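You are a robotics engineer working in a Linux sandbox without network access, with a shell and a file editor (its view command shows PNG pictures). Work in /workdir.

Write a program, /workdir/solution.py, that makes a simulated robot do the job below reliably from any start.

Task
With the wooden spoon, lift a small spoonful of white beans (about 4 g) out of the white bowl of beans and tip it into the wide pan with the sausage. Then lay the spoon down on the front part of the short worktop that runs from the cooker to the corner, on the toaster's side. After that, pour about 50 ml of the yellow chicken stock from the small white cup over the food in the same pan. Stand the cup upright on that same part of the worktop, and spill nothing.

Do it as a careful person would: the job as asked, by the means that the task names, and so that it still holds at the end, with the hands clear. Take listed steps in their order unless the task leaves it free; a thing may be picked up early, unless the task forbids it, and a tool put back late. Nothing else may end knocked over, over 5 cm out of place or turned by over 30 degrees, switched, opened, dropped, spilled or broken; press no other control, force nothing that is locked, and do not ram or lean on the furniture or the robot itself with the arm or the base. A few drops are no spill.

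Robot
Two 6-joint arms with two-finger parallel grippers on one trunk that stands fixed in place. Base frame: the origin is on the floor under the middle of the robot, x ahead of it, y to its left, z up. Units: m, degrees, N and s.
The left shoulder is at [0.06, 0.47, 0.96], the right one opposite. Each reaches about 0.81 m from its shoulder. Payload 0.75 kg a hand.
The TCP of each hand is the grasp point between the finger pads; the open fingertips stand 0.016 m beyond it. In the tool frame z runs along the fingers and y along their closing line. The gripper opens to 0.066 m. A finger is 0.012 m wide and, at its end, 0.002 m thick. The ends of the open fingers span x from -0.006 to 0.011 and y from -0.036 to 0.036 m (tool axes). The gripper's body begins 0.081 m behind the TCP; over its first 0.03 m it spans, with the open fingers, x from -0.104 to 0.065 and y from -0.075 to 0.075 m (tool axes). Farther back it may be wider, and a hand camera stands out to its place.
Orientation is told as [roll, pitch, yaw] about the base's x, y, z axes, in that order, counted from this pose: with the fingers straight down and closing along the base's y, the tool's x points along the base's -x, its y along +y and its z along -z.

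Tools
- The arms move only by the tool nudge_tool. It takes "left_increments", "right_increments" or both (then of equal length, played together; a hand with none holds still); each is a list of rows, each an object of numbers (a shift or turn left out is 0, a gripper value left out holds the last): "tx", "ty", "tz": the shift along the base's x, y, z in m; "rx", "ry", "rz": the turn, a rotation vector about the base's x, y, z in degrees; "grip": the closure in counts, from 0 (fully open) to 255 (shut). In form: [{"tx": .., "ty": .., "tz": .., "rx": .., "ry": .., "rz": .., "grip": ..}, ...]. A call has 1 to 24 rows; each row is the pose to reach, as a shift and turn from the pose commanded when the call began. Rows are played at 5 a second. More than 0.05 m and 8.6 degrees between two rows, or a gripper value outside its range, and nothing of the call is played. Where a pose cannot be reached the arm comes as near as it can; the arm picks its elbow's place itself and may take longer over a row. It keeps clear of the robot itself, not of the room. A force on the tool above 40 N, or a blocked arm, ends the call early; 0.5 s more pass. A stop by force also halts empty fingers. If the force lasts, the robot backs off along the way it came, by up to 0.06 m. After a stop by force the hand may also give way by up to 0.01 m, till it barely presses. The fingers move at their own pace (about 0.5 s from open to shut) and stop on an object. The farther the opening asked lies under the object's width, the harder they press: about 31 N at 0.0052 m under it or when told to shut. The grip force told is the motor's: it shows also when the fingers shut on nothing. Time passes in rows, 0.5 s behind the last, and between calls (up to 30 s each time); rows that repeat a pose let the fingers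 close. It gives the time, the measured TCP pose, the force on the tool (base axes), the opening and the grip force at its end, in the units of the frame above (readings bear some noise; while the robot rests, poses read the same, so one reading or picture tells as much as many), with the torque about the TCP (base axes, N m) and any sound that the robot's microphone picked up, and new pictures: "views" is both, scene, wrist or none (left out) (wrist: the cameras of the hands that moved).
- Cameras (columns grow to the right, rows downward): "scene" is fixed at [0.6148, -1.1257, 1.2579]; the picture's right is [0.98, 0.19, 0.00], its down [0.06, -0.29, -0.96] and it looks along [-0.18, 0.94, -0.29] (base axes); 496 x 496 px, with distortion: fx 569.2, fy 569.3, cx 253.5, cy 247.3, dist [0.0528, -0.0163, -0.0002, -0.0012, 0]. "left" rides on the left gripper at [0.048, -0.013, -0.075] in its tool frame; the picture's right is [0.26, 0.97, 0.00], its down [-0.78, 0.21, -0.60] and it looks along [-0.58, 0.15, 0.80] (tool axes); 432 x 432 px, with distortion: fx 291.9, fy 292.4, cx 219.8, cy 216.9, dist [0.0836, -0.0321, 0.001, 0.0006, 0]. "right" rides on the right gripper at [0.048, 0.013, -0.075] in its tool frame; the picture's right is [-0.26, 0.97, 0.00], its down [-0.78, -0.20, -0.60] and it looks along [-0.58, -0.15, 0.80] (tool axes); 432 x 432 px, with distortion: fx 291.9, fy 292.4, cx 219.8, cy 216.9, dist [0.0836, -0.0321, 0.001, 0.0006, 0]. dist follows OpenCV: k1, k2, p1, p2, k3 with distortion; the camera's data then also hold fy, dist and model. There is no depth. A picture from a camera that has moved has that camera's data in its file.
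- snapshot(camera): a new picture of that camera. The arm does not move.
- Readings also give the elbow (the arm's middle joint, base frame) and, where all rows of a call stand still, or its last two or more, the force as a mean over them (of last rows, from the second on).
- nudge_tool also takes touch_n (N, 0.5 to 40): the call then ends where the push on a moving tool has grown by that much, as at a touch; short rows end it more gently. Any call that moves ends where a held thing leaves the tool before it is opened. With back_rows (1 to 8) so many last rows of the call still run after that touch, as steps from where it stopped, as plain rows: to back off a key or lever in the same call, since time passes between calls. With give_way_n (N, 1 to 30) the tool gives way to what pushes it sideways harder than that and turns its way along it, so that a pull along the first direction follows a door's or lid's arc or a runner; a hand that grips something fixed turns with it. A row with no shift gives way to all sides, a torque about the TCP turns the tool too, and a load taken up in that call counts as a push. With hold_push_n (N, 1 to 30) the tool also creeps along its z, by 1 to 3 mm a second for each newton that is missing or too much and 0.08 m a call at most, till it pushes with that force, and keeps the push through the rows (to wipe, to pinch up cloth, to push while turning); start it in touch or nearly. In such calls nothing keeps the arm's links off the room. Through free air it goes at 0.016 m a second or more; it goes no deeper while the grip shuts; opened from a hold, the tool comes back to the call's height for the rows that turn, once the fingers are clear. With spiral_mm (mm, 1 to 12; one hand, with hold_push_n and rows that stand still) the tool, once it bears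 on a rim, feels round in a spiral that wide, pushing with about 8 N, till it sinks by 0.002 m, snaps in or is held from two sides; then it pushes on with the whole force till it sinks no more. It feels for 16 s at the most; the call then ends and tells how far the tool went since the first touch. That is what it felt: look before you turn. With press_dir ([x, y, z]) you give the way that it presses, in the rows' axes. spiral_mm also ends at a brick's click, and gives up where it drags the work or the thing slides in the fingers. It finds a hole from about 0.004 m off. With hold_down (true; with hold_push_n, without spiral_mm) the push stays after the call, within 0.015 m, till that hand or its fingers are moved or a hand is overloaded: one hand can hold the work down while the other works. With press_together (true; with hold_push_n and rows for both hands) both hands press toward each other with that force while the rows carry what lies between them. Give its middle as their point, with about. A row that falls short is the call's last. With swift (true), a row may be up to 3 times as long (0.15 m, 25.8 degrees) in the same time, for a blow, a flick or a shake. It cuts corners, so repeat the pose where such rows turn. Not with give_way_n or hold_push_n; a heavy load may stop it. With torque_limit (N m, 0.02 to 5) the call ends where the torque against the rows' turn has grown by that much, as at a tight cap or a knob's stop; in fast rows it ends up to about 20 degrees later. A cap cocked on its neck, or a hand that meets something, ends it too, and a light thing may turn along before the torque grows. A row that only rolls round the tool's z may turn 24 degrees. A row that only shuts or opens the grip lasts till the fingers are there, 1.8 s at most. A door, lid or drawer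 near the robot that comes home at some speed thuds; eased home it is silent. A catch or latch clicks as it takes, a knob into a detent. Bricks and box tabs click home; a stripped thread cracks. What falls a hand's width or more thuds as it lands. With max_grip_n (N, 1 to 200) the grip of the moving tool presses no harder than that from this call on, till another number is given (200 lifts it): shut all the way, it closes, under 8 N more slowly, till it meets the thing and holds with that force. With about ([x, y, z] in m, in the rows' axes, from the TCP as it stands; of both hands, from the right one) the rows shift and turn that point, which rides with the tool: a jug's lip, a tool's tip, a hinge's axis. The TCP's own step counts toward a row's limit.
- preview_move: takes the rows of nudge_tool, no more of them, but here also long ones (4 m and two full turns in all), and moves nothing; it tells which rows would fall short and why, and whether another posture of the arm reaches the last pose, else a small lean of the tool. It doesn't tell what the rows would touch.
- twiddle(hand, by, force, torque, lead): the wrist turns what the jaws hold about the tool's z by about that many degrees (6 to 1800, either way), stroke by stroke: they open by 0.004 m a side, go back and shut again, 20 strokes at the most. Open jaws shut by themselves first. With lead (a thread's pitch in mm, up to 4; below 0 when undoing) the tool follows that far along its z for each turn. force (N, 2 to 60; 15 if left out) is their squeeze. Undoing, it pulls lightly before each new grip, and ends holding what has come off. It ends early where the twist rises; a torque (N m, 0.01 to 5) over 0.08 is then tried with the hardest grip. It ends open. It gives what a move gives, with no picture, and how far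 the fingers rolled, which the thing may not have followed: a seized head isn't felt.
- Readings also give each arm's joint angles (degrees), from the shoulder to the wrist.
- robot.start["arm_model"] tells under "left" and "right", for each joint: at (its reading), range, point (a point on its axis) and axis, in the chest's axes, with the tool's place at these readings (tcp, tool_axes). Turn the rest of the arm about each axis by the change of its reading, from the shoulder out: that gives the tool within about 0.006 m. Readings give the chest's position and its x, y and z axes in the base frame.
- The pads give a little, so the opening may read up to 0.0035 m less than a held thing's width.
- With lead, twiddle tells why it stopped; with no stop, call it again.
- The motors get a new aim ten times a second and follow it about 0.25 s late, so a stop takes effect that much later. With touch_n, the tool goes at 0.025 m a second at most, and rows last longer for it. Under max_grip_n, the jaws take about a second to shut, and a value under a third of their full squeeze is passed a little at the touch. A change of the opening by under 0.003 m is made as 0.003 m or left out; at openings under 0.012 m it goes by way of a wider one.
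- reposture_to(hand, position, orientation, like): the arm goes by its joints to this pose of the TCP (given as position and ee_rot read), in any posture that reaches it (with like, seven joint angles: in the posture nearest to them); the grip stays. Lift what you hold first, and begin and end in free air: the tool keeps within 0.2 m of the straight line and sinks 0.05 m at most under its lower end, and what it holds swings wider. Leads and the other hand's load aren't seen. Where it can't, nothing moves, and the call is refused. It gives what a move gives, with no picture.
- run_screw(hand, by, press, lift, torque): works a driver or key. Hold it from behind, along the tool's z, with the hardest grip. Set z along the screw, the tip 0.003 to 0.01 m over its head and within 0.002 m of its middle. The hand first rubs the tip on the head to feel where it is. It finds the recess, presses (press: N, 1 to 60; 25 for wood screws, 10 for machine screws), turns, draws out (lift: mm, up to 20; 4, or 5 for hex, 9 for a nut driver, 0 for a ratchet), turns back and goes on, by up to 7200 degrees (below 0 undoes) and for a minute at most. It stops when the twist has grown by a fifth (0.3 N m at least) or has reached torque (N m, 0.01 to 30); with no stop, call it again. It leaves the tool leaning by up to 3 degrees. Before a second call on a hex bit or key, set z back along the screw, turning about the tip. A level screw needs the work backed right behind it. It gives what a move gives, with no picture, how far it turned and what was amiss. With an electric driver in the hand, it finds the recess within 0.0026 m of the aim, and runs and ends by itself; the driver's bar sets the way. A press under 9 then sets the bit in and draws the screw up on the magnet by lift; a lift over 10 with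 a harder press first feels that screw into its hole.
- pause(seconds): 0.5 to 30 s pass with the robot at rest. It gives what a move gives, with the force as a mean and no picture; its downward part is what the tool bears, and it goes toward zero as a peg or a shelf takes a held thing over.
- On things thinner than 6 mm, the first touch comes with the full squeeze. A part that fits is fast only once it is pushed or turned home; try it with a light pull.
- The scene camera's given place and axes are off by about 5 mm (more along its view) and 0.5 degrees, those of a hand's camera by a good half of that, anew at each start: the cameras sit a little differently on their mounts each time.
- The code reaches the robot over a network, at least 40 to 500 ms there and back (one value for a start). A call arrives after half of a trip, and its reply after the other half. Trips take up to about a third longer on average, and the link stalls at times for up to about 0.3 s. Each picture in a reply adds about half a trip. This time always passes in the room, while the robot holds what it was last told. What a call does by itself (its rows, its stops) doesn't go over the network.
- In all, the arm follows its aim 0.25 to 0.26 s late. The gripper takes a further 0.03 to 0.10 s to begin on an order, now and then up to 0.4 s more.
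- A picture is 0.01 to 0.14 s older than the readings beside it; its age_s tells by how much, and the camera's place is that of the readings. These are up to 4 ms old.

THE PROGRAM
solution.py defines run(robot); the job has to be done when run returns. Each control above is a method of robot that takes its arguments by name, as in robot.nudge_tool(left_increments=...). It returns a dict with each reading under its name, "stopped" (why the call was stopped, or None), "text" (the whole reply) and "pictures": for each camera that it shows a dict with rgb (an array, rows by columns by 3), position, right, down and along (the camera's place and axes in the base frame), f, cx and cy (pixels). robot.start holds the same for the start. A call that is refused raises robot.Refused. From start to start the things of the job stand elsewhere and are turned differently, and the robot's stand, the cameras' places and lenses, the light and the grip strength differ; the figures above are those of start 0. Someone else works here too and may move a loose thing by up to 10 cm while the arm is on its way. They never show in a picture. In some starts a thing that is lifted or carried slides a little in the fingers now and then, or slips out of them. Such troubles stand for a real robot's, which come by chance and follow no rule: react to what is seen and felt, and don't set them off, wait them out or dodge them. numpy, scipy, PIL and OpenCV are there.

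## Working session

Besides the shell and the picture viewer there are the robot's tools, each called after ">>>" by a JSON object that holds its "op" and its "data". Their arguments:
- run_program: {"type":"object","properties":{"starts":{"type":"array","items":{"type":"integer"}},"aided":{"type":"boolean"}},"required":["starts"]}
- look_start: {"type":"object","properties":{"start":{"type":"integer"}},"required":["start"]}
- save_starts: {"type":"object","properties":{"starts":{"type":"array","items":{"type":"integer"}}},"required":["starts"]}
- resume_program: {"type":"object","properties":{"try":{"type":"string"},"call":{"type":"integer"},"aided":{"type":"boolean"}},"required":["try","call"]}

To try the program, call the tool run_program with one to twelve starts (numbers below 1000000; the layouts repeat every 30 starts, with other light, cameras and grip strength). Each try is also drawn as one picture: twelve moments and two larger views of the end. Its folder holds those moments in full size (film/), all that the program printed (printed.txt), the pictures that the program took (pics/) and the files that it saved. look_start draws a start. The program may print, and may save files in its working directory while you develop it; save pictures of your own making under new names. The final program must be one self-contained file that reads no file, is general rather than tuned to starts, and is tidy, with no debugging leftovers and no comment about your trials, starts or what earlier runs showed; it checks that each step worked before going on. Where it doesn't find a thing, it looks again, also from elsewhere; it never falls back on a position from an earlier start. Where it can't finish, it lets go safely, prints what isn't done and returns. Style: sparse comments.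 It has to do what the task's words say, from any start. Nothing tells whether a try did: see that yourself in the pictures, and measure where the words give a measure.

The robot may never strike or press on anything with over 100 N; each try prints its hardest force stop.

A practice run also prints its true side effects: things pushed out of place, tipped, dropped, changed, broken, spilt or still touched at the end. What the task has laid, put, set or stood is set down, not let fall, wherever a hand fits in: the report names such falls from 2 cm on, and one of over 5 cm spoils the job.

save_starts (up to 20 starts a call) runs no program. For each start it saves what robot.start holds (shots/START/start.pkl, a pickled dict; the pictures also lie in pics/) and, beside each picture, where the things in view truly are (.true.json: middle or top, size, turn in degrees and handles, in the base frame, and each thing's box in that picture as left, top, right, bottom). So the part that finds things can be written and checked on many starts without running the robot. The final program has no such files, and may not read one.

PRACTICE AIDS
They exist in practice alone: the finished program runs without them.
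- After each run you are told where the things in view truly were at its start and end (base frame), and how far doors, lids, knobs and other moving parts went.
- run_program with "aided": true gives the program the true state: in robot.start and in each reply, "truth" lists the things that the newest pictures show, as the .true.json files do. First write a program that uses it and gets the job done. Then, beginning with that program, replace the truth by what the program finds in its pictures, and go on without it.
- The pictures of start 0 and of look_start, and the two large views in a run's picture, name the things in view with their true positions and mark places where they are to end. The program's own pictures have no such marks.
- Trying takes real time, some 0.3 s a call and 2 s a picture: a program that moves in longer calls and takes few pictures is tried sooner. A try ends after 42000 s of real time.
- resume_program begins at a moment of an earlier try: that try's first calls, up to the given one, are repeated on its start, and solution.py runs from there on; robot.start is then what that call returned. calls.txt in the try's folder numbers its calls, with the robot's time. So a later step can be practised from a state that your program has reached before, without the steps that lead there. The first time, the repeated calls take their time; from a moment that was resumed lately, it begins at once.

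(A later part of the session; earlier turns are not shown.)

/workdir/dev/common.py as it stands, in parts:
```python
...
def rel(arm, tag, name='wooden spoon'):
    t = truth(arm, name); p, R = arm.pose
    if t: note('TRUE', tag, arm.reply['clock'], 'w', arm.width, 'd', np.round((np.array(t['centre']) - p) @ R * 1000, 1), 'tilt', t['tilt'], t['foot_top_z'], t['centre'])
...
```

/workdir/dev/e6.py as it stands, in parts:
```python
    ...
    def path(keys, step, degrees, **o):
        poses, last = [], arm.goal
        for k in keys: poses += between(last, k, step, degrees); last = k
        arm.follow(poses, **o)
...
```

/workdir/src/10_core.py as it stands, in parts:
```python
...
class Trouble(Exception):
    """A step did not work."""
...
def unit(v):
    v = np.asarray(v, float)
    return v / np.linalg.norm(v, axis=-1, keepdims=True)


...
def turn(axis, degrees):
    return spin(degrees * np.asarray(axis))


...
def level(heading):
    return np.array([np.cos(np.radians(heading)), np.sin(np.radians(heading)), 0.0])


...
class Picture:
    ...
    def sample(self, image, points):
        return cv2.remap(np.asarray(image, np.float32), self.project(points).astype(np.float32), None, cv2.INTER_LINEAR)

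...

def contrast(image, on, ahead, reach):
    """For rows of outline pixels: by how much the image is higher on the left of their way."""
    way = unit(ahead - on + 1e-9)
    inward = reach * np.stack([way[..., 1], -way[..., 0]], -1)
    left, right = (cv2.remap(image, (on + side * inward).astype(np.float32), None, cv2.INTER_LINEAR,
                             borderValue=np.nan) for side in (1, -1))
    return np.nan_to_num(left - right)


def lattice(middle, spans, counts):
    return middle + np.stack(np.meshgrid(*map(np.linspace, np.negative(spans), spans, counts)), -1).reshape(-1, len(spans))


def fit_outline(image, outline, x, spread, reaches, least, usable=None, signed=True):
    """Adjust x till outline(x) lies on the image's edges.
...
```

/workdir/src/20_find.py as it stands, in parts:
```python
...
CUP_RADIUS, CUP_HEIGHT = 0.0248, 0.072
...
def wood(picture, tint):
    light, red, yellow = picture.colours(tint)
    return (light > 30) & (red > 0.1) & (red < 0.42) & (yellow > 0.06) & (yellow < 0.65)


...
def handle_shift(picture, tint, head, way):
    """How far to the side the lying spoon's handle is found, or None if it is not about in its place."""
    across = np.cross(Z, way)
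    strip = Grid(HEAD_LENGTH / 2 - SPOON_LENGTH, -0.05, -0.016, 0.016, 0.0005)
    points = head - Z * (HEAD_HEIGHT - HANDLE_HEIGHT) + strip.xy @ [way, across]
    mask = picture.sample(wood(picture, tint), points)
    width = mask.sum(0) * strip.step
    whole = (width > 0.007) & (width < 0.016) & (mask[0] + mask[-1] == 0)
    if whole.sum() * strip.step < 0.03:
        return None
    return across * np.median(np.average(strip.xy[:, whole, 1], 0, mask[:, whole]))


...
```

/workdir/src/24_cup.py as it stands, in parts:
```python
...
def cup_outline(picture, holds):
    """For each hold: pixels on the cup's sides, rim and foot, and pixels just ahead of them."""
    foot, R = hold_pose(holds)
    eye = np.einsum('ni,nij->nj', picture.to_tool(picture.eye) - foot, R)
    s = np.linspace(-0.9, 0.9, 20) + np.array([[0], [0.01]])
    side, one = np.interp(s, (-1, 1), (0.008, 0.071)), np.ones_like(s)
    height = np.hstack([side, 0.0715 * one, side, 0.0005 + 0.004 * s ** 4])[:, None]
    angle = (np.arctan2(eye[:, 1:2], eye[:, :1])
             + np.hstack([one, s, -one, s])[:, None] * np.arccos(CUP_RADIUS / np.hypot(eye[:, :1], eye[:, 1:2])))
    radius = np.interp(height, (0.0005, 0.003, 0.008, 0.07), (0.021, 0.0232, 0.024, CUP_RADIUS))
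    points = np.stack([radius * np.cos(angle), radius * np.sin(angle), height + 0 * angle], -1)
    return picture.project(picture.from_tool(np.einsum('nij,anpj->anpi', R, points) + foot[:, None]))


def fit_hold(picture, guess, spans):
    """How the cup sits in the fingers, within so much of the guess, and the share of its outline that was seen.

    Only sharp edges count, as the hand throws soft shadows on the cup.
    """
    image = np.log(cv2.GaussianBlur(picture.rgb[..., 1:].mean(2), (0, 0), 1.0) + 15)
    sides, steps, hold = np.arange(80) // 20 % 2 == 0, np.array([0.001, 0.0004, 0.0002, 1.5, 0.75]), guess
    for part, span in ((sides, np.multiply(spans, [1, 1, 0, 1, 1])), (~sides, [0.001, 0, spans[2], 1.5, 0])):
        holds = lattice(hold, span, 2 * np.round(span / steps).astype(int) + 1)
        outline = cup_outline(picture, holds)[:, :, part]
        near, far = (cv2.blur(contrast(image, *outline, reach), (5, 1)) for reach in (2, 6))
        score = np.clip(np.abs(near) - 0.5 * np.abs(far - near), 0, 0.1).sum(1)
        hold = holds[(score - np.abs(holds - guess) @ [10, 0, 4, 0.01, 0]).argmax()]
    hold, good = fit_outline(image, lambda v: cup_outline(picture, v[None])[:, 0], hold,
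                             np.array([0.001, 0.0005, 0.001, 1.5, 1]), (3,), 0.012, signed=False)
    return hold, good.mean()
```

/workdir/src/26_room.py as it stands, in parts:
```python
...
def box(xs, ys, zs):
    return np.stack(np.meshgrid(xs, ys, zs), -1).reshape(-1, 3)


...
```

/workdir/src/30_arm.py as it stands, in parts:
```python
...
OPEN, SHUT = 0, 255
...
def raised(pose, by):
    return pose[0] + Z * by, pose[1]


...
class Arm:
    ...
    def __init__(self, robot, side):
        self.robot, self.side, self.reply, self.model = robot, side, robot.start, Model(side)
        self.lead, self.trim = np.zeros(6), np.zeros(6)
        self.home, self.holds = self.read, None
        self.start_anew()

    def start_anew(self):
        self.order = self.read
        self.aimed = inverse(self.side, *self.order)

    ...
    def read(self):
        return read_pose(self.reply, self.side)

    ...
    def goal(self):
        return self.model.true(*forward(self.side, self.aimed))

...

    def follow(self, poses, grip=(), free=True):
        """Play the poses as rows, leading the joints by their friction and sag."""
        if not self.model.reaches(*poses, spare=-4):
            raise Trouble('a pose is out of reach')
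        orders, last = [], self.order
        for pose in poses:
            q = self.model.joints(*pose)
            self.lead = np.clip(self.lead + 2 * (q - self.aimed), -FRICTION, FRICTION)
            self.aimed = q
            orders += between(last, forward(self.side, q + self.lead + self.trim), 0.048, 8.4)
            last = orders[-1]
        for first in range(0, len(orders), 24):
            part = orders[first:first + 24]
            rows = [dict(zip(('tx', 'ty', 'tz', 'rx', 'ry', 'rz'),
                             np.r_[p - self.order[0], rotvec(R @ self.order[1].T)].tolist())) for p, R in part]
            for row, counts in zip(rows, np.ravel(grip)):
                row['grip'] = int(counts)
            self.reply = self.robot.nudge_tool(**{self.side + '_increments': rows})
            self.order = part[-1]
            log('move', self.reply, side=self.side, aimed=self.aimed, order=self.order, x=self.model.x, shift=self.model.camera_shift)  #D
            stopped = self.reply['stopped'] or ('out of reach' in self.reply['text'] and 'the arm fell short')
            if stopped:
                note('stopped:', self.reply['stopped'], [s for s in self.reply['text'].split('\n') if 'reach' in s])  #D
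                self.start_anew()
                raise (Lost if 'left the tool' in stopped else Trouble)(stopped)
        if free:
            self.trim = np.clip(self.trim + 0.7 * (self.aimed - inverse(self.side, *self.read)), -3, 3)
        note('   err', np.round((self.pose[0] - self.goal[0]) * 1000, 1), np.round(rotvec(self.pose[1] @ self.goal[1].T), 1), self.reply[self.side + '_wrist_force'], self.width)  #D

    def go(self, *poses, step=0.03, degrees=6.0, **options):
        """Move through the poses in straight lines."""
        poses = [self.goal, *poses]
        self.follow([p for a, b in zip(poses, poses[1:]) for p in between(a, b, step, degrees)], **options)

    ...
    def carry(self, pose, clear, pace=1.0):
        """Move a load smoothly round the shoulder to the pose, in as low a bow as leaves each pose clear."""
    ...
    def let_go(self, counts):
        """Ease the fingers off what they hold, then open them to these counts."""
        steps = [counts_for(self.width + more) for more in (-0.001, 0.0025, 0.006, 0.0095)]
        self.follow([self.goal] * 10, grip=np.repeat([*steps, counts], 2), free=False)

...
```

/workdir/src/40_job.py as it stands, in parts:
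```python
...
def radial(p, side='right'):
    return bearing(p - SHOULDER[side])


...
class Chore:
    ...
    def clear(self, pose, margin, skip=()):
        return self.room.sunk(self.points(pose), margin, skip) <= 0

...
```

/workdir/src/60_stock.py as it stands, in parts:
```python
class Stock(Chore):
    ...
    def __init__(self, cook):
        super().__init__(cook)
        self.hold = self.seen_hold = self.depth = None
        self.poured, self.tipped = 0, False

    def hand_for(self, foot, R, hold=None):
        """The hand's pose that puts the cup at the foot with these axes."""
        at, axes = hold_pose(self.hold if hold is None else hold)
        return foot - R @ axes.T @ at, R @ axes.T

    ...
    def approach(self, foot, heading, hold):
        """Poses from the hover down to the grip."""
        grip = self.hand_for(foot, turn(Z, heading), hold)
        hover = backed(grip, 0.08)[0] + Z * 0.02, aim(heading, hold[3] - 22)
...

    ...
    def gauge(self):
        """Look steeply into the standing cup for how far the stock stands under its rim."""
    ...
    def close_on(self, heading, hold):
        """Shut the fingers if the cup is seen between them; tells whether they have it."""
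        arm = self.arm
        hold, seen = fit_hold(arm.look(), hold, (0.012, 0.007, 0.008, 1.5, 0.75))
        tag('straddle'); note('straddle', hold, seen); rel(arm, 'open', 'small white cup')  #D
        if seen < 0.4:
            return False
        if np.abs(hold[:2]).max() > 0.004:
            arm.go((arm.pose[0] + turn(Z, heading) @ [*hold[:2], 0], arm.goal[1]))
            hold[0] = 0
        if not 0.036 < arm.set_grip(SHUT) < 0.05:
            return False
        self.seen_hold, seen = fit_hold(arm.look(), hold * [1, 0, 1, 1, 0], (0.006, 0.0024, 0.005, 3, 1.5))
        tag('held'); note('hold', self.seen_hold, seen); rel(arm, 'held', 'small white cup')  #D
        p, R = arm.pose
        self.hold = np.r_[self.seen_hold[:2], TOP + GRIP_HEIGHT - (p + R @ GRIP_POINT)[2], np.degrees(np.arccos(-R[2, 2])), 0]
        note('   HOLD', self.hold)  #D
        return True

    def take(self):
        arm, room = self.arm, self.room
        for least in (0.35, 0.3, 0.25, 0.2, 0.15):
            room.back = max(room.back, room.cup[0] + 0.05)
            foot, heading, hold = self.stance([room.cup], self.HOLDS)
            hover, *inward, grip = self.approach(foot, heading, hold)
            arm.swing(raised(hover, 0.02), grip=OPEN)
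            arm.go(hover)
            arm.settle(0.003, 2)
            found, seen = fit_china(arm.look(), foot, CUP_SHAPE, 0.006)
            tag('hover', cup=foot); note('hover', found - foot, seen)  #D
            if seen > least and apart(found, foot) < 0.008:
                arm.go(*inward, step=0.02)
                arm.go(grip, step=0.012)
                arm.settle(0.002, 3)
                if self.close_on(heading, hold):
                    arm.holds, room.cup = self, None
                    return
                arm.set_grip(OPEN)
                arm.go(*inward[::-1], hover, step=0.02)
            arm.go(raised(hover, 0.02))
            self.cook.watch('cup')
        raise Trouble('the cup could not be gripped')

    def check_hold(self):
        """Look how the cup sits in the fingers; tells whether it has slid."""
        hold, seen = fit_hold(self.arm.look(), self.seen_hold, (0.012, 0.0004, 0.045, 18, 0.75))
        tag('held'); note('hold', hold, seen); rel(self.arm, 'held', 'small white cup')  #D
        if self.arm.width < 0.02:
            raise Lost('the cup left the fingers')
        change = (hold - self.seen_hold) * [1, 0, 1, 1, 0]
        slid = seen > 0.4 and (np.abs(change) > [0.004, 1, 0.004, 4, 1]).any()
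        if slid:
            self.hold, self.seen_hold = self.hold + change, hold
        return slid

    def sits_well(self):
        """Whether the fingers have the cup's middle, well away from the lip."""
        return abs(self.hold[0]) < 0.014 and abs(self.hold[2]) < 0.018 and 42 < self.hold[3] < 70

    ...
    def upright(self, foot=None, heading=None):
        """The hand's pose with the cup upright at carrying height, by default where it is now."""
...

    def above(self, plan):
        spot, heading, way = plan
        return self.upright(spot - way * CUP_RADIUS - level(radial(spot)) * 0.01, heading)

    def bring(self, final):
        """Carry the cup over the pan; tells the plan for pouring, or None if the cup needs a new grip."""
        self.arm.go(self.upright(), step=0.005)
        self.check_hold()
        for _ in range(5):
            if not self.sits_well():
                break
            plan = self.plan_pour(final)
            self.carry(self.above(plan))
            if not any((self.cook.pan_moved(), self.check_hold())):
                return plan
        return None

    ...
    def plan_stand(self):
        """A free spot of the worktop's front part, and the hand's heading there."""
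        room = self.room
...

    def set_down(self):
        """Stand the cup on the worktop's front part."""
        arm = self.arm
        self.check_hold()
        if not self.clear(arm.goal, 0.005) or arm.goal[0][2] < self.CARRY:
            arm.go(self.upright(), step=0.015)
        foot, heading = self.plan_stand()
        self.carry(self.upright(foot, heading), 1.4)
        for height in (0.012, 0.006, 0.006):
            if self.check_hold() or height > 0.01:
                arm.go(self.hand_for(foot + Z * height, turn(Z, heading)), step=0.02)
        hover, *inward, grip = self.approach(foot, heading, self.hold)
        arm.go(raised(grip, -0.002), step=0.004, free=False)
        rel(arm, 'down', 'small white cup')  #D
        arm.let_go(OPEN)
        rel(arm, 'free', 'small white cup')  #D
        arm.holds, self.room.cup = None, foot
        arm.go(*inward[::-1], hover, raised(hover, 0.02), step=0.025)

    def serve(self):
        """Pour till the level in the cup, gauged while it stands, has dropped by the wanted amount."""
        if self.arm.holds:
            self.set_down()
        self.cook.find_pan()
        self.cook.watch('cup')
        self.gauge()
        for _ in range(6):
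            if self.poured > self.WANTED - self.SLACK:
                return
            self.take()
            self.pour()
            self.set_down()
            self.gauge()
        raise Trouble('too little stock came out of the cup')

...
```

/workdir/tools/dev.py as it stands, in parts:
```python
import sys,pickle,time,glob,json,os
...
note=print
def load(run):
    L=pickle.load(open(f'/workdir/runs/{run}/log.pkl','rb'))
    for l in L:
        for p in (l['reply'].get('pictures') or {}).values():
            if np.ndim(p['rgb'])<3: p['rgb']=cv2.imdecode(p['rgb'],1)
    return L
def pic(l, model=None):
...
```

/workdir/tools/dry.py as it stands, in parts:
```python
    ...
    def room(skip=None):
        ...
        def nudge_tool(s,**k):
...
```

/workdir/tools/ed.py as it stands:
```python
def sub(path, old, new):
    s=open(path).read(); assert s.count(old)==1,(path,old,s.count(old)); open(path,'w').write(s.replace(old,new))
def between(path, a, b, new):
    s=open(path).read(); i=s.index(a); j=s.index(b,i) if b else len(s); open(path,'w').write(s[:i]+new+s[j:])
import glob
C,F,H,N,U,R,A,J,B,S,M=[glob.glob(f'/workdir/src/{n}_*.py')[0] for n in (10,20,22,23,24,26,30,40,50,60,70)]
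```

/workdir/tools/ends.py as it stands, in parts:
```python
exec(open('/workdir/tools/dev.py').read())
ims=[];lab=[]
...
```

View /workdir/view/a.png

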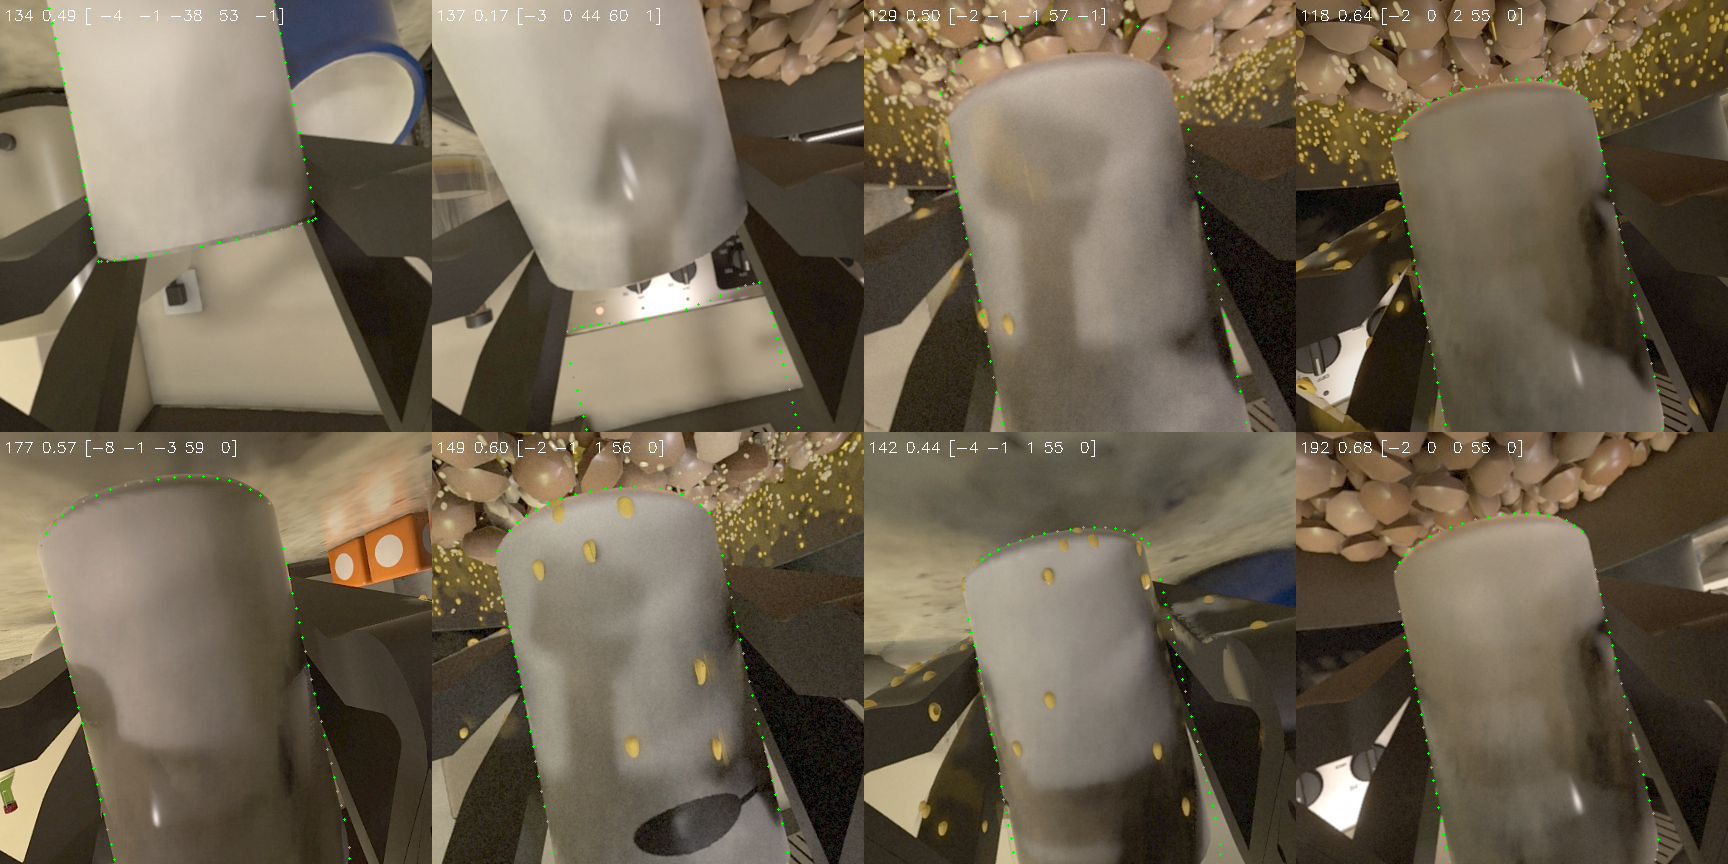

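```bash
cd /workdir && cat > tools/holdstat.py <<'E'
exec(open('/workdir/tools/dev.py').read())
import multiprocessing as mp
cv2.setNumThreads(1); note=lambda *a:None
def one(f):
    out=[]
    for l in pickle.load(open(f,'rb')):
        if l['tag'] not in('straddle','held'): continue
        p=l['reply']['pictures']['right']; p['rgb']=cv2.imdecode(p['rgb'],1); P=pic(l); lean=np.degrees(np.arccos(-P.hand[1][2,2])); t=time.time()
        if l['tag']=='straddle': h,g=fit_hold(P,np.array([0,0,(lean-55)*0.0003,lean,0]),(0.012,0.007,0.008,1.5,0.75)); first=True; continue
        elif first: h,g=fit_hold(P,h*[1,0,1,1,0],(0.006,0.0024,0.005,3,1.5)); first=False; h0=h
        else: h,g=fit_hold(P,h0,SPANS)
        out.append((os.path.basename(f)[6:-4].replace('_start','.'),l['n'],g,time.time()-t,*((h-h0)*[1000,1000,1000,1,1])))
    return out
SPANS=eval(sys.argv[1])
with mp.Pool(2) as pool: R=sum(pool.map(one,sorted(glob.glob('/workdir/sets/hold_029*')+glob.glob('/workdir/sets/hold_03*')),1),[])
A=np.array([r[2:] for r in R]); print(len(A),'seen',np.percentile(A[:,0],[4,10,50]).round(2),'t',np.percentile(A[:,1],[50,100]).round(2),'dev90',np.percentile(abs(A[:,2:]),90,axis=0).round(1))
print('; '.join(f'{r[0]}:{r[1]} g{r[2]:.2f} x{r[4]:.0f} z{r[6]:.0f} a{r[7]:.0f}' for r in R if r[2]<0.52 or abs(r[4])>4 or abs(r[6])>4 or abs(r[7])>4))
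E
OMP_NUM_THREADS=1 python3 tools/holdstat.py '(0.012,0.0004,0.045,18,0.75)'
cat > /tmp/e.py <<'E'
exec(open('/workdir/tools/ed.py').read())
between(U,"    sides, steps, hold = np.arange(80)",None,'''    sides, steps = np.arange(80) // 20 % 2 == 0, np.array([0.001, 0.0004, 0.0002, 1.5, 0.75])

    def scores(holds, part):
        outline = cup_outline(picture, holds)[:, :, part]
        near, far = (cv2.blur(contrast(image, *outline, reach), (5, 1)) for reach in (2, 6))
        sharp = np.clip(np.abs(near) - 0.5 * np.abs(far - near), 0, 0.1)
        return sharp.sum(1) - np.abs(holds - guess) @ [10, 0, 4, 0.01, 0] - 9 * (holds[:, 2] > 0.012)

    def search(hold, span, part):
        holds = lattice(hold, span, 2 * np.round(span / steps).astype(int) + 1)
        return holds[scores(holds, part).argmax()]

    def refine(hold):
        hold, good = fit_outline(image, lambda v: cup_outline(picture, v[None])[:, 0], hold,
                                 np.array([0.001, 0.0005, 0.001, 1.5, 1]), (3,), 0.012, signed=False)
        pixels = cup_outline(picture, hold[None])[0, 0]
        return hold, good.sum() / max(45, ((pixels > 0) & (pixels < len(image))).all(1).sum())

    fits = [refine(guess)]
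    for slide in np.arange(0, spans[2], 0.03):
        hold = search(guess - [0, 0, slide, 0, 0], np.multiply(spans, [1, 1, 0, 1, 1]), sides)
        fits.append(refine(search(hold, np.array([0.001, 0, spans[2] - slide, 1.5, 0]), ~sides)))
    return fits[scores(np.array([hold for hold, _ in fits]), slice(None)).argmax()]
''')
E
python3 /tmp/e.py; OMP_NUM_THREADS=1 python3 tools/holdstat.py '(0.012,0.0004,0.048,18,0.75)'
```

```text
274 seen [0.45 0.53 0.65] t [0.26 0.36] dev90 [4.8 0.5 4.5 3.1 0.7]
29.0:516 g0.45 x0 z0 a0; 29.0:518 g0.60 x0 z-7 a1; 29.0:522 g0.68 x0 z-13 a2; 29.0:524 g0.51 x-5 z1 a6; 29.0:526 g0.61 x-5 z-0 a6; 29.0:527 g0.59 x-5 z-0 a6; 29.45:282 g0.47 x-1 z1 a-3; 29.45:283 g0.53 x-0 z-12 a-6; 29.67:130 g0.53 x1 z-13 a-3; 29.85:320 g0.51 x-3 z-1 a1; 29.85:322 g0.47 x-3 z-0 a2; 29.9:253 g0.62 x-0 z-21 a-2; 29.9:254 g0.60 x-0 z-21 a-2; 29.9:256 g0.74 x1 z-21 a1; 29.9:258 g0.68 x2 z-21 a2; 29.9:259 g0.68 x2 z-21 a2; 30.120:255 g0.45 x1 z-15 a-4; 30.121:197 g0.69 x-5 z-1 a2; 30.121:200 g0.66 x-5 z-1 a1; 30.121:203 g0.71 x-5 z-0 a2; 30.121:205 g0.72 x-5 z-0 a2; 30.121:208 g0.64 x-5 z-0 a2; 30.121:210 g0.71 x-5 z-1 a3; 30.121:212 g0.71 x-6 z-1 a2; 30.121:213 g0.66 x-5 z-1 a2; 30.122:119 g0.50 x-3 z-6 a-7; 30.122:124 g0.60 x-7 z-0 a4; 30.122:126 g0.62 x-7 z-1 a3; 30.122:127 g0.66 x-7 z-1 a3; 30.135:218 g0.51 x-0 z-0 a0; 30.135:242 g0.46 x-0 z-13 a2; 30.135:245 g0.65 x0 z-9 a-0; 30.135:252 g0.65 x1 z-14 a-2; 30.136:111 g0.62 x-5 z-1 a3; 30.136:114 g0.64 x-5 z-1 a3; 30.136:117 g0.60 x-5 z-1 a2; 30.136:119 g0.70 x-5 z-2 a4; 30.136:122 g0.65 x-5 z-1 a3; 30.136:124 g0.65 x-4 z-1 a3; 30.148:306 g0.69 x-5 z-1 a3; 30.148:309 g0.69 x-5 z-1 a3; 30.148:312 g0.72 x-5 z-1 a3; 30.148:315 g0.68 x-5 z-0 a3; 30.148:318 g0.50 x-5 z-2 a1; 30.148:320 g0.55 x-4 z-2 a4; 30.148:322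 g0.61 x-5 z-1 a3; 30.148:323 g0.54 x-5 z-2 a3; 31.123:192 g0.50 x-6 z-5 a1; 31.126:196 g0.61 x1 z-6 a-2; 31.126:205 g0.55 x1 z-9 a-2; 31.127:188 g0.49 x-0 z0 a-3; 31.127:196 g0.44 x-1 z0 a-2; 31.128:149 g0.42 x1 z-12 a-5; 31.129:129 g0.50 x0 z-4 a-0; 31.129:133 g0.51 x-0 z0 a1; 31.132:134 g0.20 x-3 z-41 a8; 31.132:137 g0.21 x-4 z45 a2; 31.132:140 g0.19 x-7 z-20 a12; 31.132:142 g0.29 x-7 z-17 a2; 31.132:145 g0.25 x-10 z-19 a12; 31.132:147 g0.30 x1 z-7 a-14; 31.132:149 g0.24 x-6 z-10 a-1; 31.132:150 g0.28 x-5 z-9 a-1; 31.133:118 g0.51 x1 z-11 a-4; 31.143:173 g0.62 x-2 z-5 a2; 31.143:175 g0.44 x-8 z-1 a5; 31.143:177 g0.59 x-7 z-3 a4; 31.143:178 g0.54 x-7 z-3 a3
274 seen [0.59 0.7  0.84] t [0.52 0.69] dev90 [4.7 0.5 2.4 2.9 0.6]
29.0:524 g0.84 x-5 z-1 a5; 29.0:526 g0.71 x-5 z-1 a4; 29.0:527 g0.73 x-5 z-1 a4; 29.67:137 g0.62 x0 z-13 a-1; 29.85:322 g0.63 x-2 z-14 a1; 29.9:253 g0.76 x-0 z-21 a-2; 29.9:254 g0.64 x0 z-20 a0; 29.9:256 g0.94 x1 z-21 a-0; 29.9:258 g0.88 x1 z-21 a-0; 29.9:259 g0.81 x1 z-21 a0; 30.120:255 g0.51 x1 z-15 a-4; 30.121:197 g0.90 x-5 z-1 a2; 30.121:200 g0.87 x-5 z-1 a1; 30.121:203 g0.93 x-5 z-0 a2; 30.121:205 g0.95 x-5 z-0 a2; 30.121:208 g0.84 x-5 z-0 a2; 30.121:210 g0.93 x-5 z-1 a3; 30.121:212 g0.93 x-6 z-1 a2; 30.121:213 g0.85 x-5 z-1 a2; 30.122:119 g0.57 x-3 z-6 a-7; 30.122:124 g0.77 x-7 z-0 a4; 30.122:126 g0.81 x-7 z-1 a3; 30.122:127 g0.85 x-7 z-1 a3; 30.135:242 g0.71 x0 z-12 a-1; 30.135:245 g0.76 x1 z-12 a-2; 30.136:111 g0.88 x-5 z-1 a3; 30.136:114 g0.89 x-5 z-1 a3; 30.136:117 g0.84 x-5 z-1 a2; 30.136:119 g0.98 x-5 z-2 a4; 30.136:122 g0.91 x-5 z-1 a3; 30.136:124 g0.91 x-4 z-1 a3; 30.148:306 g0.93 x-5 z-1 a3; 30.148:309 g0.93 x-5 z-1 a3; 30.148:312 g1.00 x-5 z-1 a3; 30.148:315 g0.93 x-5 z-0 a3; 30.148:318 g0.68 x-5 z-2 a1; 30.148:320 g0.75 x-4 z-2 a4;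 30.148:322 g0.84 x-5 z-1 a3; 30.148:323 g0.73 x-5 z-2 a3; 31.123:192 g0.62 x1 z-13 a-0; 31.126:196 g0.71 x1 z-6 a-2; 31.126:205 g0.56 x1 z-9 a-2; 31.128:149 g0.59 x1 z-12 a-3; 31.129:129 g0.66 x0 z-4 a-0; 31.132:134 g0.92 x-2 z-37 a-0; 31.132:137 g0.47 x-5 z-13 a2; 31.132:140 g0.50 x-1 z-33 a19; 31.132:142 g0.38 x-7 z-17 a2; 31.132:145 g0.50 x-1 z-33 a17; 31.132:147 g0.46 x1 z-28 a8; 31.132:149 g0.40 x-9 z-39 a14; 31.132:150 g0.37 x-5 z-9 a-1; 31.133:118 g0.57 x1 z-12 a-1; 31.143:173 g0.77 x-2 z-5 a2; 31.143:175 g0.59 x-8 z-1 a5; 31.143:177 g0.78 x-7 z-3 a4; 31.143:178 g0.72 x-7 z-3 a3
```

```bash
cd /workdir && cat > /tmp/e.py <<'E'
exec(open('/workdir/tools/ed.py').read())
sub(U,"np.hstack([side, 0.0715 * one, side, 0.0005","np.hstack([side, 0.0715 * one, 0.079 - side, 0.0005")
sub(U,"np.hstack([one, s, -one, s])","np.hstack([one, -s, -one, s])")
sub(C,'''def contrast(image, on, ahead, reach):''','''def contrast(image, on, ahead, reach, aside=0):''')
sub(C,'''    inward = reach * np.stack([way[..., 1], -way[..., 0]], -1)
    left, right = (cv2.remap(image, (on + side * inward).astype(np.float32), None, cv2.INTER_LINEAR,
                             borderValue=np.nan) for side in (1, -1))''','''    leftward = np.stack([way[..., 1], -way[..., 0]], -1)
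    left, right = (cv2.remap(image, (on + by * leftward).astype(np.float32), None, cv2.INTER_LINEAR,
                             borderValue=np.nan) for by in (aside + reach, aside - reach))''')
sub(U,'''        near, far = (cv2.blur(contrast(image, *outline, reach), (5, 1)) for reach in (2, 6))
        sharp = np.clip(np.abs(near) - 0.5 * np.abs(far - near), 0, 0.1)
''','''        edge, within = cv2.blur(contrast(image, *outline, 2), (5, 1)), contrast(image, *outline, 2, SG * 6)
        sharp = np.clip(np.minimum(np.abs(edge), CAP) - np.abs(within), -0.03, 0.1)
''')
E
python3 /tmp/e.py; cat > /tmp/t.py <<'E'
exec(open('/workdir/tools/dev.py').read())
l=[l for l in pickle.load(open('/workdir/sets/hold_031_start133.pkl','rb')) if l['tag']=='held'][0]
p=l['reply']['pictures']['right']; p['rgb']=cv2.imdecode(p['rgb'],1); P=pic(l)
on,ah=cup_outline(P,np.array([[0,0,0,55,0.]]))[:,0]; w=unit(ah-on); print(np.sign((np.c_[w[:,1],-w[:,0]]*(on.mean(0)-on)).sum(1))[::5])
E
python3 /tmp/t.py; sed -i 's/^SPANS=eval(sys.argv\[1\])/SPANS=(0.012,0.0004,0.048,18,0.75); exec(sys.argv[1])/; s/if r\[2\]<0.52 or abs(r\[4\])>4 or abs(r\[6\])>4 or abs(r\[7\])>4/if r[2]<0.55 or abs(r[4])>8 or abs(r[6])>4 or abs(r[7])>5/' tools/holdstat.py; for c in 0.15 0.3; do OMP_NUM_THREADS=1 python3 tools/holdstat.py "SG=1;CAP=$c"; done
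```

```text
[1. 1. 1. 1. 1. 1. 1. 1. 1. 1. 1. 1. 1. 1. 1. 1.]
274 seen [0.44 0.49 0.7 ] t [0.53 0.69] dev90 [ 5.5  0.6 17.4  4.9  1.1]
29.0:516 g0.54 x0 z0 a0; 29.0:518 g0.59 x1 z-9 a-0; 29.0:524 g0.52 x-2 z-20 a2; 29.36:314 g0.58 x4 z-2 a10; 29.45:270 g0.44 x0 z0 a0; 29.45:279 g0.43 x-0 z-25 a4; 29.45:283 g0.49 x-1 z0 a0; 29.45:288 g0.43 x-0 z-0 a0; 29.45:289 g0.46 x-0 z-0 a0; 29.46:221 g0.64 x-6 z5 a-5; 29.46:224 g0.62 x8 z-3 a16; 29.46:226 g0.54 x9 z-3 a14; 29.46:227 g0.41 x-1 z-18 a-7; 29.49:134 g0.51 x-2 z-1 a-4; 29.49:136 g0.77 x-2 z1 a-5; 29.67:142 g0.49 x2 z-21 a-3; 29.85:312 g0.50 x0 z0 a0; 29.85:322 g0.50 x-10 z3 a1; 29.85:323 g0.56 x-9 z3 a1; 29.9:251 g0.50 x0 z0 a0; 29.9:253 g0.49 x3 z-18 a15; 29.9:254 g0.51 x2 z-19 a12; 29.9:256 g0.55 x-0 z-20 a-4; 29.9:258 g0.54 x1 z-19 a-4; 29.9:259 g0.66 x1 z-25 a-4; 30.120:242 g0.47 x0 z0 a0; 30.120:244 g0.47 x-0 z-17 a-3; 30.120:247 g0.46 x-1 z0 a0; 30.120:250 g0.55 x0 z4 a-3; 30.120:252 g0.47 x-9 z-21 a-11; 30.120:255 g0.51 x-2 z-24 a1; 30.120:257 g0.31 x5 z-18 a12; 30.120:259 g0.40 x5 z-10 a15; 30.120:260 g0.39 x1 z-18 a-3; 30.135:237 g0.51 x0 z0 a0; 30.135:239 g0.53 x0 z-21 a4; 30.135:245 g0.56 x1 z-24 a-0; 30.135:248 g0.57 x2 z-19 a1; 30.135:252 g0.54 x-0 z-25 a-1; 30.135:255 g0.44 x1 z-17 a4; 30.135:257 g0.45 x2 z-18 a-3; 30.135:259 g0.54 x-1 z-21 a0; 30.135:260 g0.59 x-0 z-21 a0; 30.136:114 g0.79 x-6 z-2 a-5; 30.136:117 g0.61 x-5 z-2 a-6; 30.136:122 g0.72 x-6 z-1 a-6; 30.136:124 g0.68 x-6 z-2 a-5; 30.136:127 g0.65 x-4 z-0 a-8; 30.145:204 g0.52 x-12 z3 a9; 30.145:209 g0.45 x1 z-1 a-0; 30.145:217 g0.61 x0 z-0 a6; 30.148:309 g0.74 x-4 z-30 a3; 30.148:318 g0.56 x-3 z-10 a4; 30.148:320 g0.45 x-2 z-2 a2; 30.148:322 g0.67 x-5 z-0 a7; 30.148:323 g0.59 x-2 z-1 a5; 31.123:203 g0.46 x9 z-7 a-8; 31.125:133 g0.54 x8 z-4 a10;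 31.125:135 g0.64 x5 z-4 a-2; 31.125:142 g0.58 x5 z-2 a-5; 31.126:209 g0.53 x2 z-1 a9; 31.127:196 g0.48 x1 z-12 a-1; 31.130:246 g0.63 x8 z-5 a2; 31.130:249 g0.62 x3 z-3 a9; 31.130:252 g0.77 x5 z-4 a-1; 31.131:290 g0.55 x-0 z-1 a4; 31.132:134 g0.82 x-2 z-38 a-0; 31.132:137 g0.48 x2 z-24 a-3; 31.132:140 g0.46 x-2 z-17 a15; 31.132:142 g0.27 x-10 z-23 a-2; 31.132:145 g0.49 x0 z-35 a19; 31.132:147 g0.36 x-9 z-20 a4; 31.132:149 g0.35 x-11 z-27 a2; 31.132:150 g0.23 x-0 z-0 a1; 31.133:120 g0.39 x-3 z0 a11; 31.143:177 g0.75 x-7 z-5 a1; 31.143:178 g0.57 x-7 z-5 a1
274 seen [0.59 0.65 0.84] t [0.54 0.82] dev90 [4.6 0.5 2.3 3.4 0.8]
29.9:253 g0.70 x-1 z-21 a-0; 29.9:254 g0.82 x-1 z-22 a-1; 29.9:256 g0.94 x-0 z-22 a-1; 29.9:258 g0.89 x-1 z-22 a-1; 29.9:259 g0.91 x-0 z-22 a-1; 30.122:119 g0.62 x-1 z-2 a6; 30.122:124 g0.69 x-6 z-1 a5; 30.148:323 g0.63 x-5 z-1 a6; 31.124:159 g0.66 x1 z-13 a-2; 31.127:195 g0.55 x0 z1 a2; 31.130:244 g0.53 x1 z-13 a2; 31.130:249 g0.64 x-0 z1 a5; 31.132:134 g0.90 x-2 z-38 a-1; 31.132:137 g0.40 x-1 z-11 a0; 31.132:140 g0.43 x-1 z-16 a11; 31.132:142 g0.48 x0 z-26 a20; 31.132:145 g0.57 x-1 z-36 a19; 31.132:147 g0.39 x0 z-13 a4; 31.132:149 g0.33 x-11 z-16 a3; 31.132:150 g0.25 x-0 z-0 a0; 31.143:175 g0.68 x-7 z-1 a5; 31.143:178 g0.63 x-8 z-2 a7
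```

```bash
cd /workdir && cat > /tmp/e.py <<'E'
exec(open('/workdir/tools/ed.py').read())
between(U,"        edge, within = cv2.blur","        return sharp.sum",'''        near, far = (cv2.blur(contrast(image, *outline, reach), (5, 1)) for reach in (2, 6))
        rough = np.clip(np.abs(contrast(image, *outline, 2, AS)) - T0, 0, 0.1)
        sharp = np.clip(np.abs(near) - K * np.abs(far - near), 0, 0.1) - W * rough
''')
E
python3 /tmp/e.py; sed -i "s/for r in R if r\[2\]<0.55/for r in R if (r[0]!='31.132' or r[1]==134) if r[2]<0.55/" tools/holdstat.py; for c in "AS=8;T0=0.06;K=0.5;W=1" "AS=10;T0=0.08;K=0.5;W=1" "AS=10;T0=0.05;K=0.4;W=0.6" "AS=14;T0=0.06;K=0.5;W=1"; do OMP_NUM_THREADS=1 python3 tools/holdstat.py "$c"; done
```

```text
274 seen [0.53 0.64 0.82] t [0.54 0.71] dev90 [ 4.7  0.5 12.9  2.7  0.8]
29.0:522 g0.59 x1 z-21 a-0; 29.45:247 g0.44 x0 z0 a0; 29.45:249 g0.85 x-0 z11 a-2; 29.45:250 g0.84 x0 z11 a-1; 29.45:252 g0.79 x-1 z12 a-2; 29.45:254 g0.78 x0 z11 a-2; 29.45:255 g0.79 x-0 z11 a-2; 29.45:276 g0.53 x1 z-20 a1; 29.46:222 g0.59 x0 z-18 a-3; 29.67:133 g0.64 x1 z-16 a-0; 29.85:317 g0.71 x1 z-19 a-3; 29.9:253 g0.82 x-1 z-21 a-2; 29.9:254 g0.83 x-0 z-22 a-1; 29.9:256 g0.87 x0 z-22 a-1; 29.9:258 g0.89 x1 z-22 a-1; 29.9:259 g0.82 x1 z-22 a-0; 30.120:255 g0.64 x0 z-20 a-1; 30.121:197 g0.64 x-5 z-25 a-0; 30.122:119 g0.53 x-3 z-13 a-12; 30.122:126 g0.59 x-10 z2 a-3; 30.122:127 g0.40 x-11 z-25 a-3; 30.135:242 g0.64 x-1 z-19 a-2; 30.135:255 g0.74 x-1 z-10 a-0; 30.135:257 g0.56 x-0 z-14 a-2; 30.148:320 g0.70 x-4 z-2 a6; 31.123:192 g0.66 x1 z-13 a0; 31.124:159 g0.66 x1 z-12 a-1; 31.125:133 g0.55 x-1 z-10 a-2; 31.125:143 g0.50 x-0 z-16 a-2; 31.126:199 g0.74 x0 z-12 a-1; 31.127:186 g0.80 x-0 z-7 a-1; 31.128:149 g0.62 x1 z-12 a-2; 31.128:153 g0.69 x0 z-20 a-1; 31.128:154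 g0.61 x0 z-20 a-1; 31.130:249 g0.62 x-0 z-1 a5; 31.131:284 g0.68 x0 z-10 a0; 31.131:294 g0.57 x1 z-13 a-1; 31.132:134 g0.84 x-2 z-38 a-0; 31.143:177 g0.59 x-8 z-2 a4; 31.143:178 g0.52 x-7 z-19 a2
274 seen [0.62 0.69 0.83] t [0.54 0.74] dev90 [4.7 0.5 2.8 3.2 0.6]
29.45:276 g0.74 x0 z-14 a-2; 29.45:279 g0.80 x0 z-14 a-2; 29.9:253 g0.75 x-0 z-21 a-1; 29.9:254 g0.74 x-1 z-21 a-1; 29.9:256 g0.86 x0 z-22 a-1; 29.9:258 g0.95 x1 z-22 a-0; 29.9:259 g0.85 x1 z-22 a-0; 30.120:255 g0.72 x0 z-14 a-4; 30.122:114 g0.57 x-1 z-17 a-1; 30.122:119 g0.51 x2 z-17 a-10; 31.123:192 g0.66 x1 z-13 a0; 31.123:195 g0.60 x1 z-13 a-3; 31.124:159 g0.74 x1 z-13 a-1; 31.128:143 g0.74 x0 z-5 a-1; 31.128:149 g0.63 x0 z-18 a-4; 31.129:133 g0.65 x1 z-17 a-1; 31.130:244 g0.62 x-0 z-15 a-2; 31.132:134 g0.84 x-2 z-38 a0; 31.143:177 g0.66 x-7 z-16 a3; 31.143:178 g0.66 x-8 z-2 a6
274 seen [0.62 0.68 0.83] t [0.56 0.69] dev90 [5.  0.5 3.  2.7 0.7]
29.67:137 g0.53 x0 z-18 a0; 29.9:253 g0.75 x-0 z-21 a-1; 29.9:254 g0.76 x-1 z-22 a-1; 29.9:256 g0.86 x0 z-22 a-1; 29.9:258 g0.95 x1 z-22 a-0; 29.9:259 g0.85 x1 z-22 a-0; 29.9:277 g0.66 x1 z-10 a-3; 30.120:257 g0.44 x5 z-15 a-4; 30.122:119 g0.56 x-2 z-15 a-14; 30.122:122 g0.59 x-2 z-13 a1; 30.135:242 g0.71 x1 z-12 a-0; 30.148:318 g0.67 x-5 z-9 a4; 30.148:322 g0.66 x-5 z-1 a6; 31.123:192 g0.64 x1 z-13 a-0; 31.123:195 g0.65 x1 z-13 a-1; 31.124:159 g0.71 x1 z-13 a-1; 31.125:133 g0.69 x1 z-13 a-1; 31.128:149 g0.68 x0 z-18 a-3; 31.130:244 g0.62 x-0 z-15 a-2; 31.132:134 g0.82 x-2 z-38 a0; 31.143:177 g0.72 x-7 z-2 a6; 31.143:178 g0.66 x-8 z-2 a6
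274 seen [0.64 0.7  0.84] t [0.59 0.85] dev90 [4.7 0.5 2.  2.8 0.6]
29.0:524 g0.86 x-5 z-1 a6; 29.0:526 g0.79 x-5 z0 a5; 29.45:276 g0.58 x2 z-19 a-2; 29.9:253 g0.74 x-1 z-20 a-1; 29.9:254 g0.73 x-1 z-20 a-1; 29.9:256 g0.88 x0 z-20 a-0; 29.9:258 g0.88 x0 z-21 a-1; 29.9:259 g0.79 x0 z-20 a-1; 30.120:255 g0.55 x1 z-20 a-6; 31.132:134 g0.83 x-2 z-37 a-1; 31.143:175 g0.63 x-8 z-1 a4
```

```bash
cd /workdir && cat > /tmp/e.py <<'E'
exec(open('/workdir/tools/ed.py').read())
sub(U,"rough = np.clip(np.abs(contrast(image, *outline, 2, AS)) - T0, 0, 0.1)","rough = sum(np.clip(np.abs(contrast(image, *outline, 2, aside)) - T0, 0, 0.1) for aside in AS)")
sub(U,"[10, 0, 4, 0.01, 0]","[10, 0, PZ, 0.01, 0]")
E
python3 /tmp/e.py;  for c in "AS=(14,22);T0=0.06;K=0.5;W=1;PZ=4" "AS=(14,22);T0=0.06;K=0.5;W=0.7;PZ=15" "AS=(15,);T0=0.06;K=0.5;W=1;PZ=15"; do OMP_NUM_THREADS=1 python3 tools/holdstat.py "$c"; done
```

```text
274 seen [0.65 0.7  0.84] t [0.6  0.87] dev90 [4.9 0.5 1.8 2.7 0.7]
29.45:276 g0.59 x1 z-19 a1; 29.9:253 g0.70 x0 z-20 a-0; 29.9:254 g0.66 x0 z-20 a-1; 29.9:256 g0.94 x1 z-21 a-0; 29.9:258 g0.91 x1 z-21 a-0; 29.9:259 g0.85 x1 z-21 a-0; 30.121:213 g0.66 x-6 z-1 a6; 30.122:126 g0.76 x-6 z-0 a6; 30.122:127 g0.76 x-6 z-0 a6; 30.136:122 g0.67 x-5 z-1 a5; 31.132:134 g0.90 x-2 z-38 a-2; 31.143:175 g0.61 x-8 z-1 a5
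274 seen [0.63 0.71 0.83] t [0.6  0.86] dev90 [4.9 0.5 1.8 2.9 0.7]
29.45:276 g0.58 x2 z-14 a-1; 29.9:253 g0.71 x-1 z-20 a-1; 29.9:254 g0.77 x-1 z-20 a-1; 29.9:256 g0.90 x0 z-20 a-0; 29.9:258 g0.84 x0 z-20 a-1; 29.9:259 g0.81 x1 z-20 a1; 30.120:257 g0.55 x3 z-1 a3; 30.122:126 g0.74 x-7 z-0 a6; 30.122:127 g0.71 x-7 z-0 a6; 30.136:122 g0.67 x-5 z-1 a5; 31.132:134 g0.84 x-2 z-38 a0; 31.143:175 g0.61 x-8 z-1 a5
274 seen [0.67 0.71 0.84] t [0.55 0.86] dev90 [4.8 0.5 1.7 2.7 0.5]
29.0:526 g0.76 x-5 z-2 a6; 29.45:252 g0.57 x-1 z-13 a-3; 29.45:276 g0.62 x-7 z-14 a-10; 29.9:253 g0.71 x-1 z-20 a0; 29.9:254 g0.73 x-1 z-20 a1; 29.9:256 g0.98 x0 z-20 a1; 29.9:258 g0.94 x0 z-21 a1; 29.9:259 g0.89 x0 z-21 a1; 30.122:126 g0.74 x-7 z-0 a6; 30.122:127 g0.71 x-7 z-0 a6; 30.135:218 g0.51 x0 z-14 a-3; 30.148:320 g0.70 x-4 z-2 a5; 31.132:134 g0.84 x-2 z-38 a0; 31.143:175 g0.63 x-8 z-1 a4
```

```bash
cd /workdir && cat > /tmp/e.py <<'E'
exec(open('/workdir/tools/ed.py').read())
sub(U,"- T0, 0, 0.1) for aside in AS)","- 0.06, 0, 0.1) for aside in (14, 22))")
sub(U,"[10, 0, PZ, 0.01, 0]","[10, 0, 8, 0.01, 0]")
sub(U,"K * np.abs(far - near), 0, 0.1) - W * rough","0.5 * np.abs(far - near), 0, 0.1)")
sub(U,"return sharp.sum(1)","return (sharp - rough).sum(1)")
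sub(U,"Only sharp edges count, as the hand throws soft shadows on the cup.","Only sharp edges round a smooth face count, as the hand throws soft shadows and the food is full of edges.")
sub(S,"        self.poured, self.tipped = 0, False\n","        self.poured, self.tipped, self.made_out = 0, False, True\n")
sub(S,"self.hold = self.seen_hold = self.depth = None","self.hold = self.seen_hold = self.depth = self.stand = None")
sub(S,"                    arm.holds, room.cup = self, None\n","                    arm.holds, room.cup, self.stand = self, None, (foot, heading)\n")
sub(S,"        slid = seen > 0.4 and (np.abs(change)","        self.made_out = seen > 0.48\n        slid = self.made_out and (np.abs(change)")
sub(S,"        return abs(self.hold[0]) < 0.014","        return self.made_out and abs(self.hold[0]) < 0.014")
sub(S,"        if seen < 0.4:\n            return False","        if seen < 0.48:\n            return False")
sub(S,'''        return self.upright(spot - way * CUP_RADIUS - level(radial(spot)) * 0.01, heading)
''','''        pose = self.upright(spot - way * CUP_RADIUS - level(radial(spot)) * 0.01, heading)
        return next(filter(self.arm.model.reaches, (raised(pose, by) for by in (0.035, 0.025, 0.015))), pose)
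''')
sub(S,'''    def above(self, plan):
''','''    def above(self, plan):
        """The hand's pose with the cup upright over the spot, well above the pan's rim."""
''')
sub(S,'''        self.arm.go(self.upright(), step=0.005)
        self.check_hold()
''','''        self.arm.go(self.upright(), step=0.005)
        if (self.check_hold() or not self.made_out) and not self.sits_well() and self.hold[3] > 42:
            return None
        self.stand = None
''')
between(S,"    def set_down(self):","    def serve(self):",'''    def set_down(self):
        """Stand the cup on the worktop's front part, or straight back if it slid as it was lifted."""
        arm = self.arm
        self.check_hold()
        if self.stand is None:
            if not self.clear(arm.goal, 0.005) or arm.goal[0][2] < self.CARRY:
                arm.go(self.upright(), step=0.015)
            stand = self.plan_stand()
            self.carry(self.upright(*stand), 1.4 if self.tipped else 1)
            self.stand = stand
            self.check_hold()
        foot, heading = self.stand
        for height in (0.012, 0.006, 0.006):
            arm.go(self.hand_for(foot + Z * (height if self.made_out else 0.05), turn(Z, heading)), step=0.02)
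            if not self.made_out or not self.check_hold():
                break
        hover, *inward, grip = self.approach(foot, heading, self.hold)
        unsure = {'touch_n': 8} if arm.goal[0][2] > grip[0][2] + 0.03 else {}
        arm.go(raised(grip, -0.002), step=0.004, free=False, **unsure)
        rel(arm, 'down', 'small white cup')  #D
        arm.let_go(OPEN)
        rel(arm, 'free', 'small white cup')  #D
        arm.holds, self.room.cup, more = None, foot, max(0, arm.goal[0][2] - grip[0][2])
        arm.go(*(raised(pose, more) for pose in (*inward[::-1], hover, raised(hover, 0.02))), step=0.025)

''')
sub(S,'''            self.take()
            self.set_down()
            self.gauge()
        raise Trouble('the cup does not''','''            self.take()
            self.stand = None
            self.set_down()
            self.gauge()
        raise Trouble('the cup does not''')
sub(A,"def follow(self, poses, grip=(), free=True):","def follow(self, poses, grip=(), free=True, **touch):")
sub(A,"self.robot.nudge_tool(**{self.side + '_increments': rows})","self.robot.nudge_tool(**{self.side + '_increments': rows}, **touch)")
sub(A,'''                self.start_anew()
                raise''','''                self.start_anew()
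                if touch:
                    return
                raise''')
sub(F,'''    if whole.sum() * strip.step < 0.03:
        return None
''','''    marks = head + box((-0.052, -0.048, -0.02, -0.015), (-0.012, 0.012), 0)[:, :2].reshape(2, 4, 2) @ [way, across]
    neck, dish = np.split(picture.sample(wood(picture, tint), marks), 2, 1)
    if whole.sum() * strip.step < 0.03 or neck.mean() > 0.4 or dish.mean() < 0.4:
        return None
''')
E
python3 /tmp/e.py; grep -n -A12 'def bring' src/60_stock.py; grep -h '] spoon 0' runs/0{28,29,3}*/notes.txt | awk '{k=$3" "($4=="None"?"N":"F")($NF=="None"?"N":"S"); c[k]++} END {for(k in c) print k,c[k]}' | sort
```

```text
163:    def bring(self, final):
164-        """Carry the cup over the pan; tells the plan for pouring, or None if the cup needs a new grip."""
165-        self.arm.go(self.upright(), step=0.005)
166-        if (self.check_hold() or not self.made_out) and not self.sits_well() and self.hold[3] > 42:
167-            return None
168-        self.stand = None
169-        for _ in range(5):
170-            if not self.sits_well():
171-                break
172-            plan = self.plan_pour(final)
173-            self.carry(self.above(plan))
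174-            if not any((self.cook.pan_moved(), self.check_hold())):
175-                return plan
0.025 FN 3
0.025 FS 58
0.025 NN 2
0.025 NS 1
0.07 FN 1
0.07 FS 64
0.11 FS 65
0.11 NN 24
```

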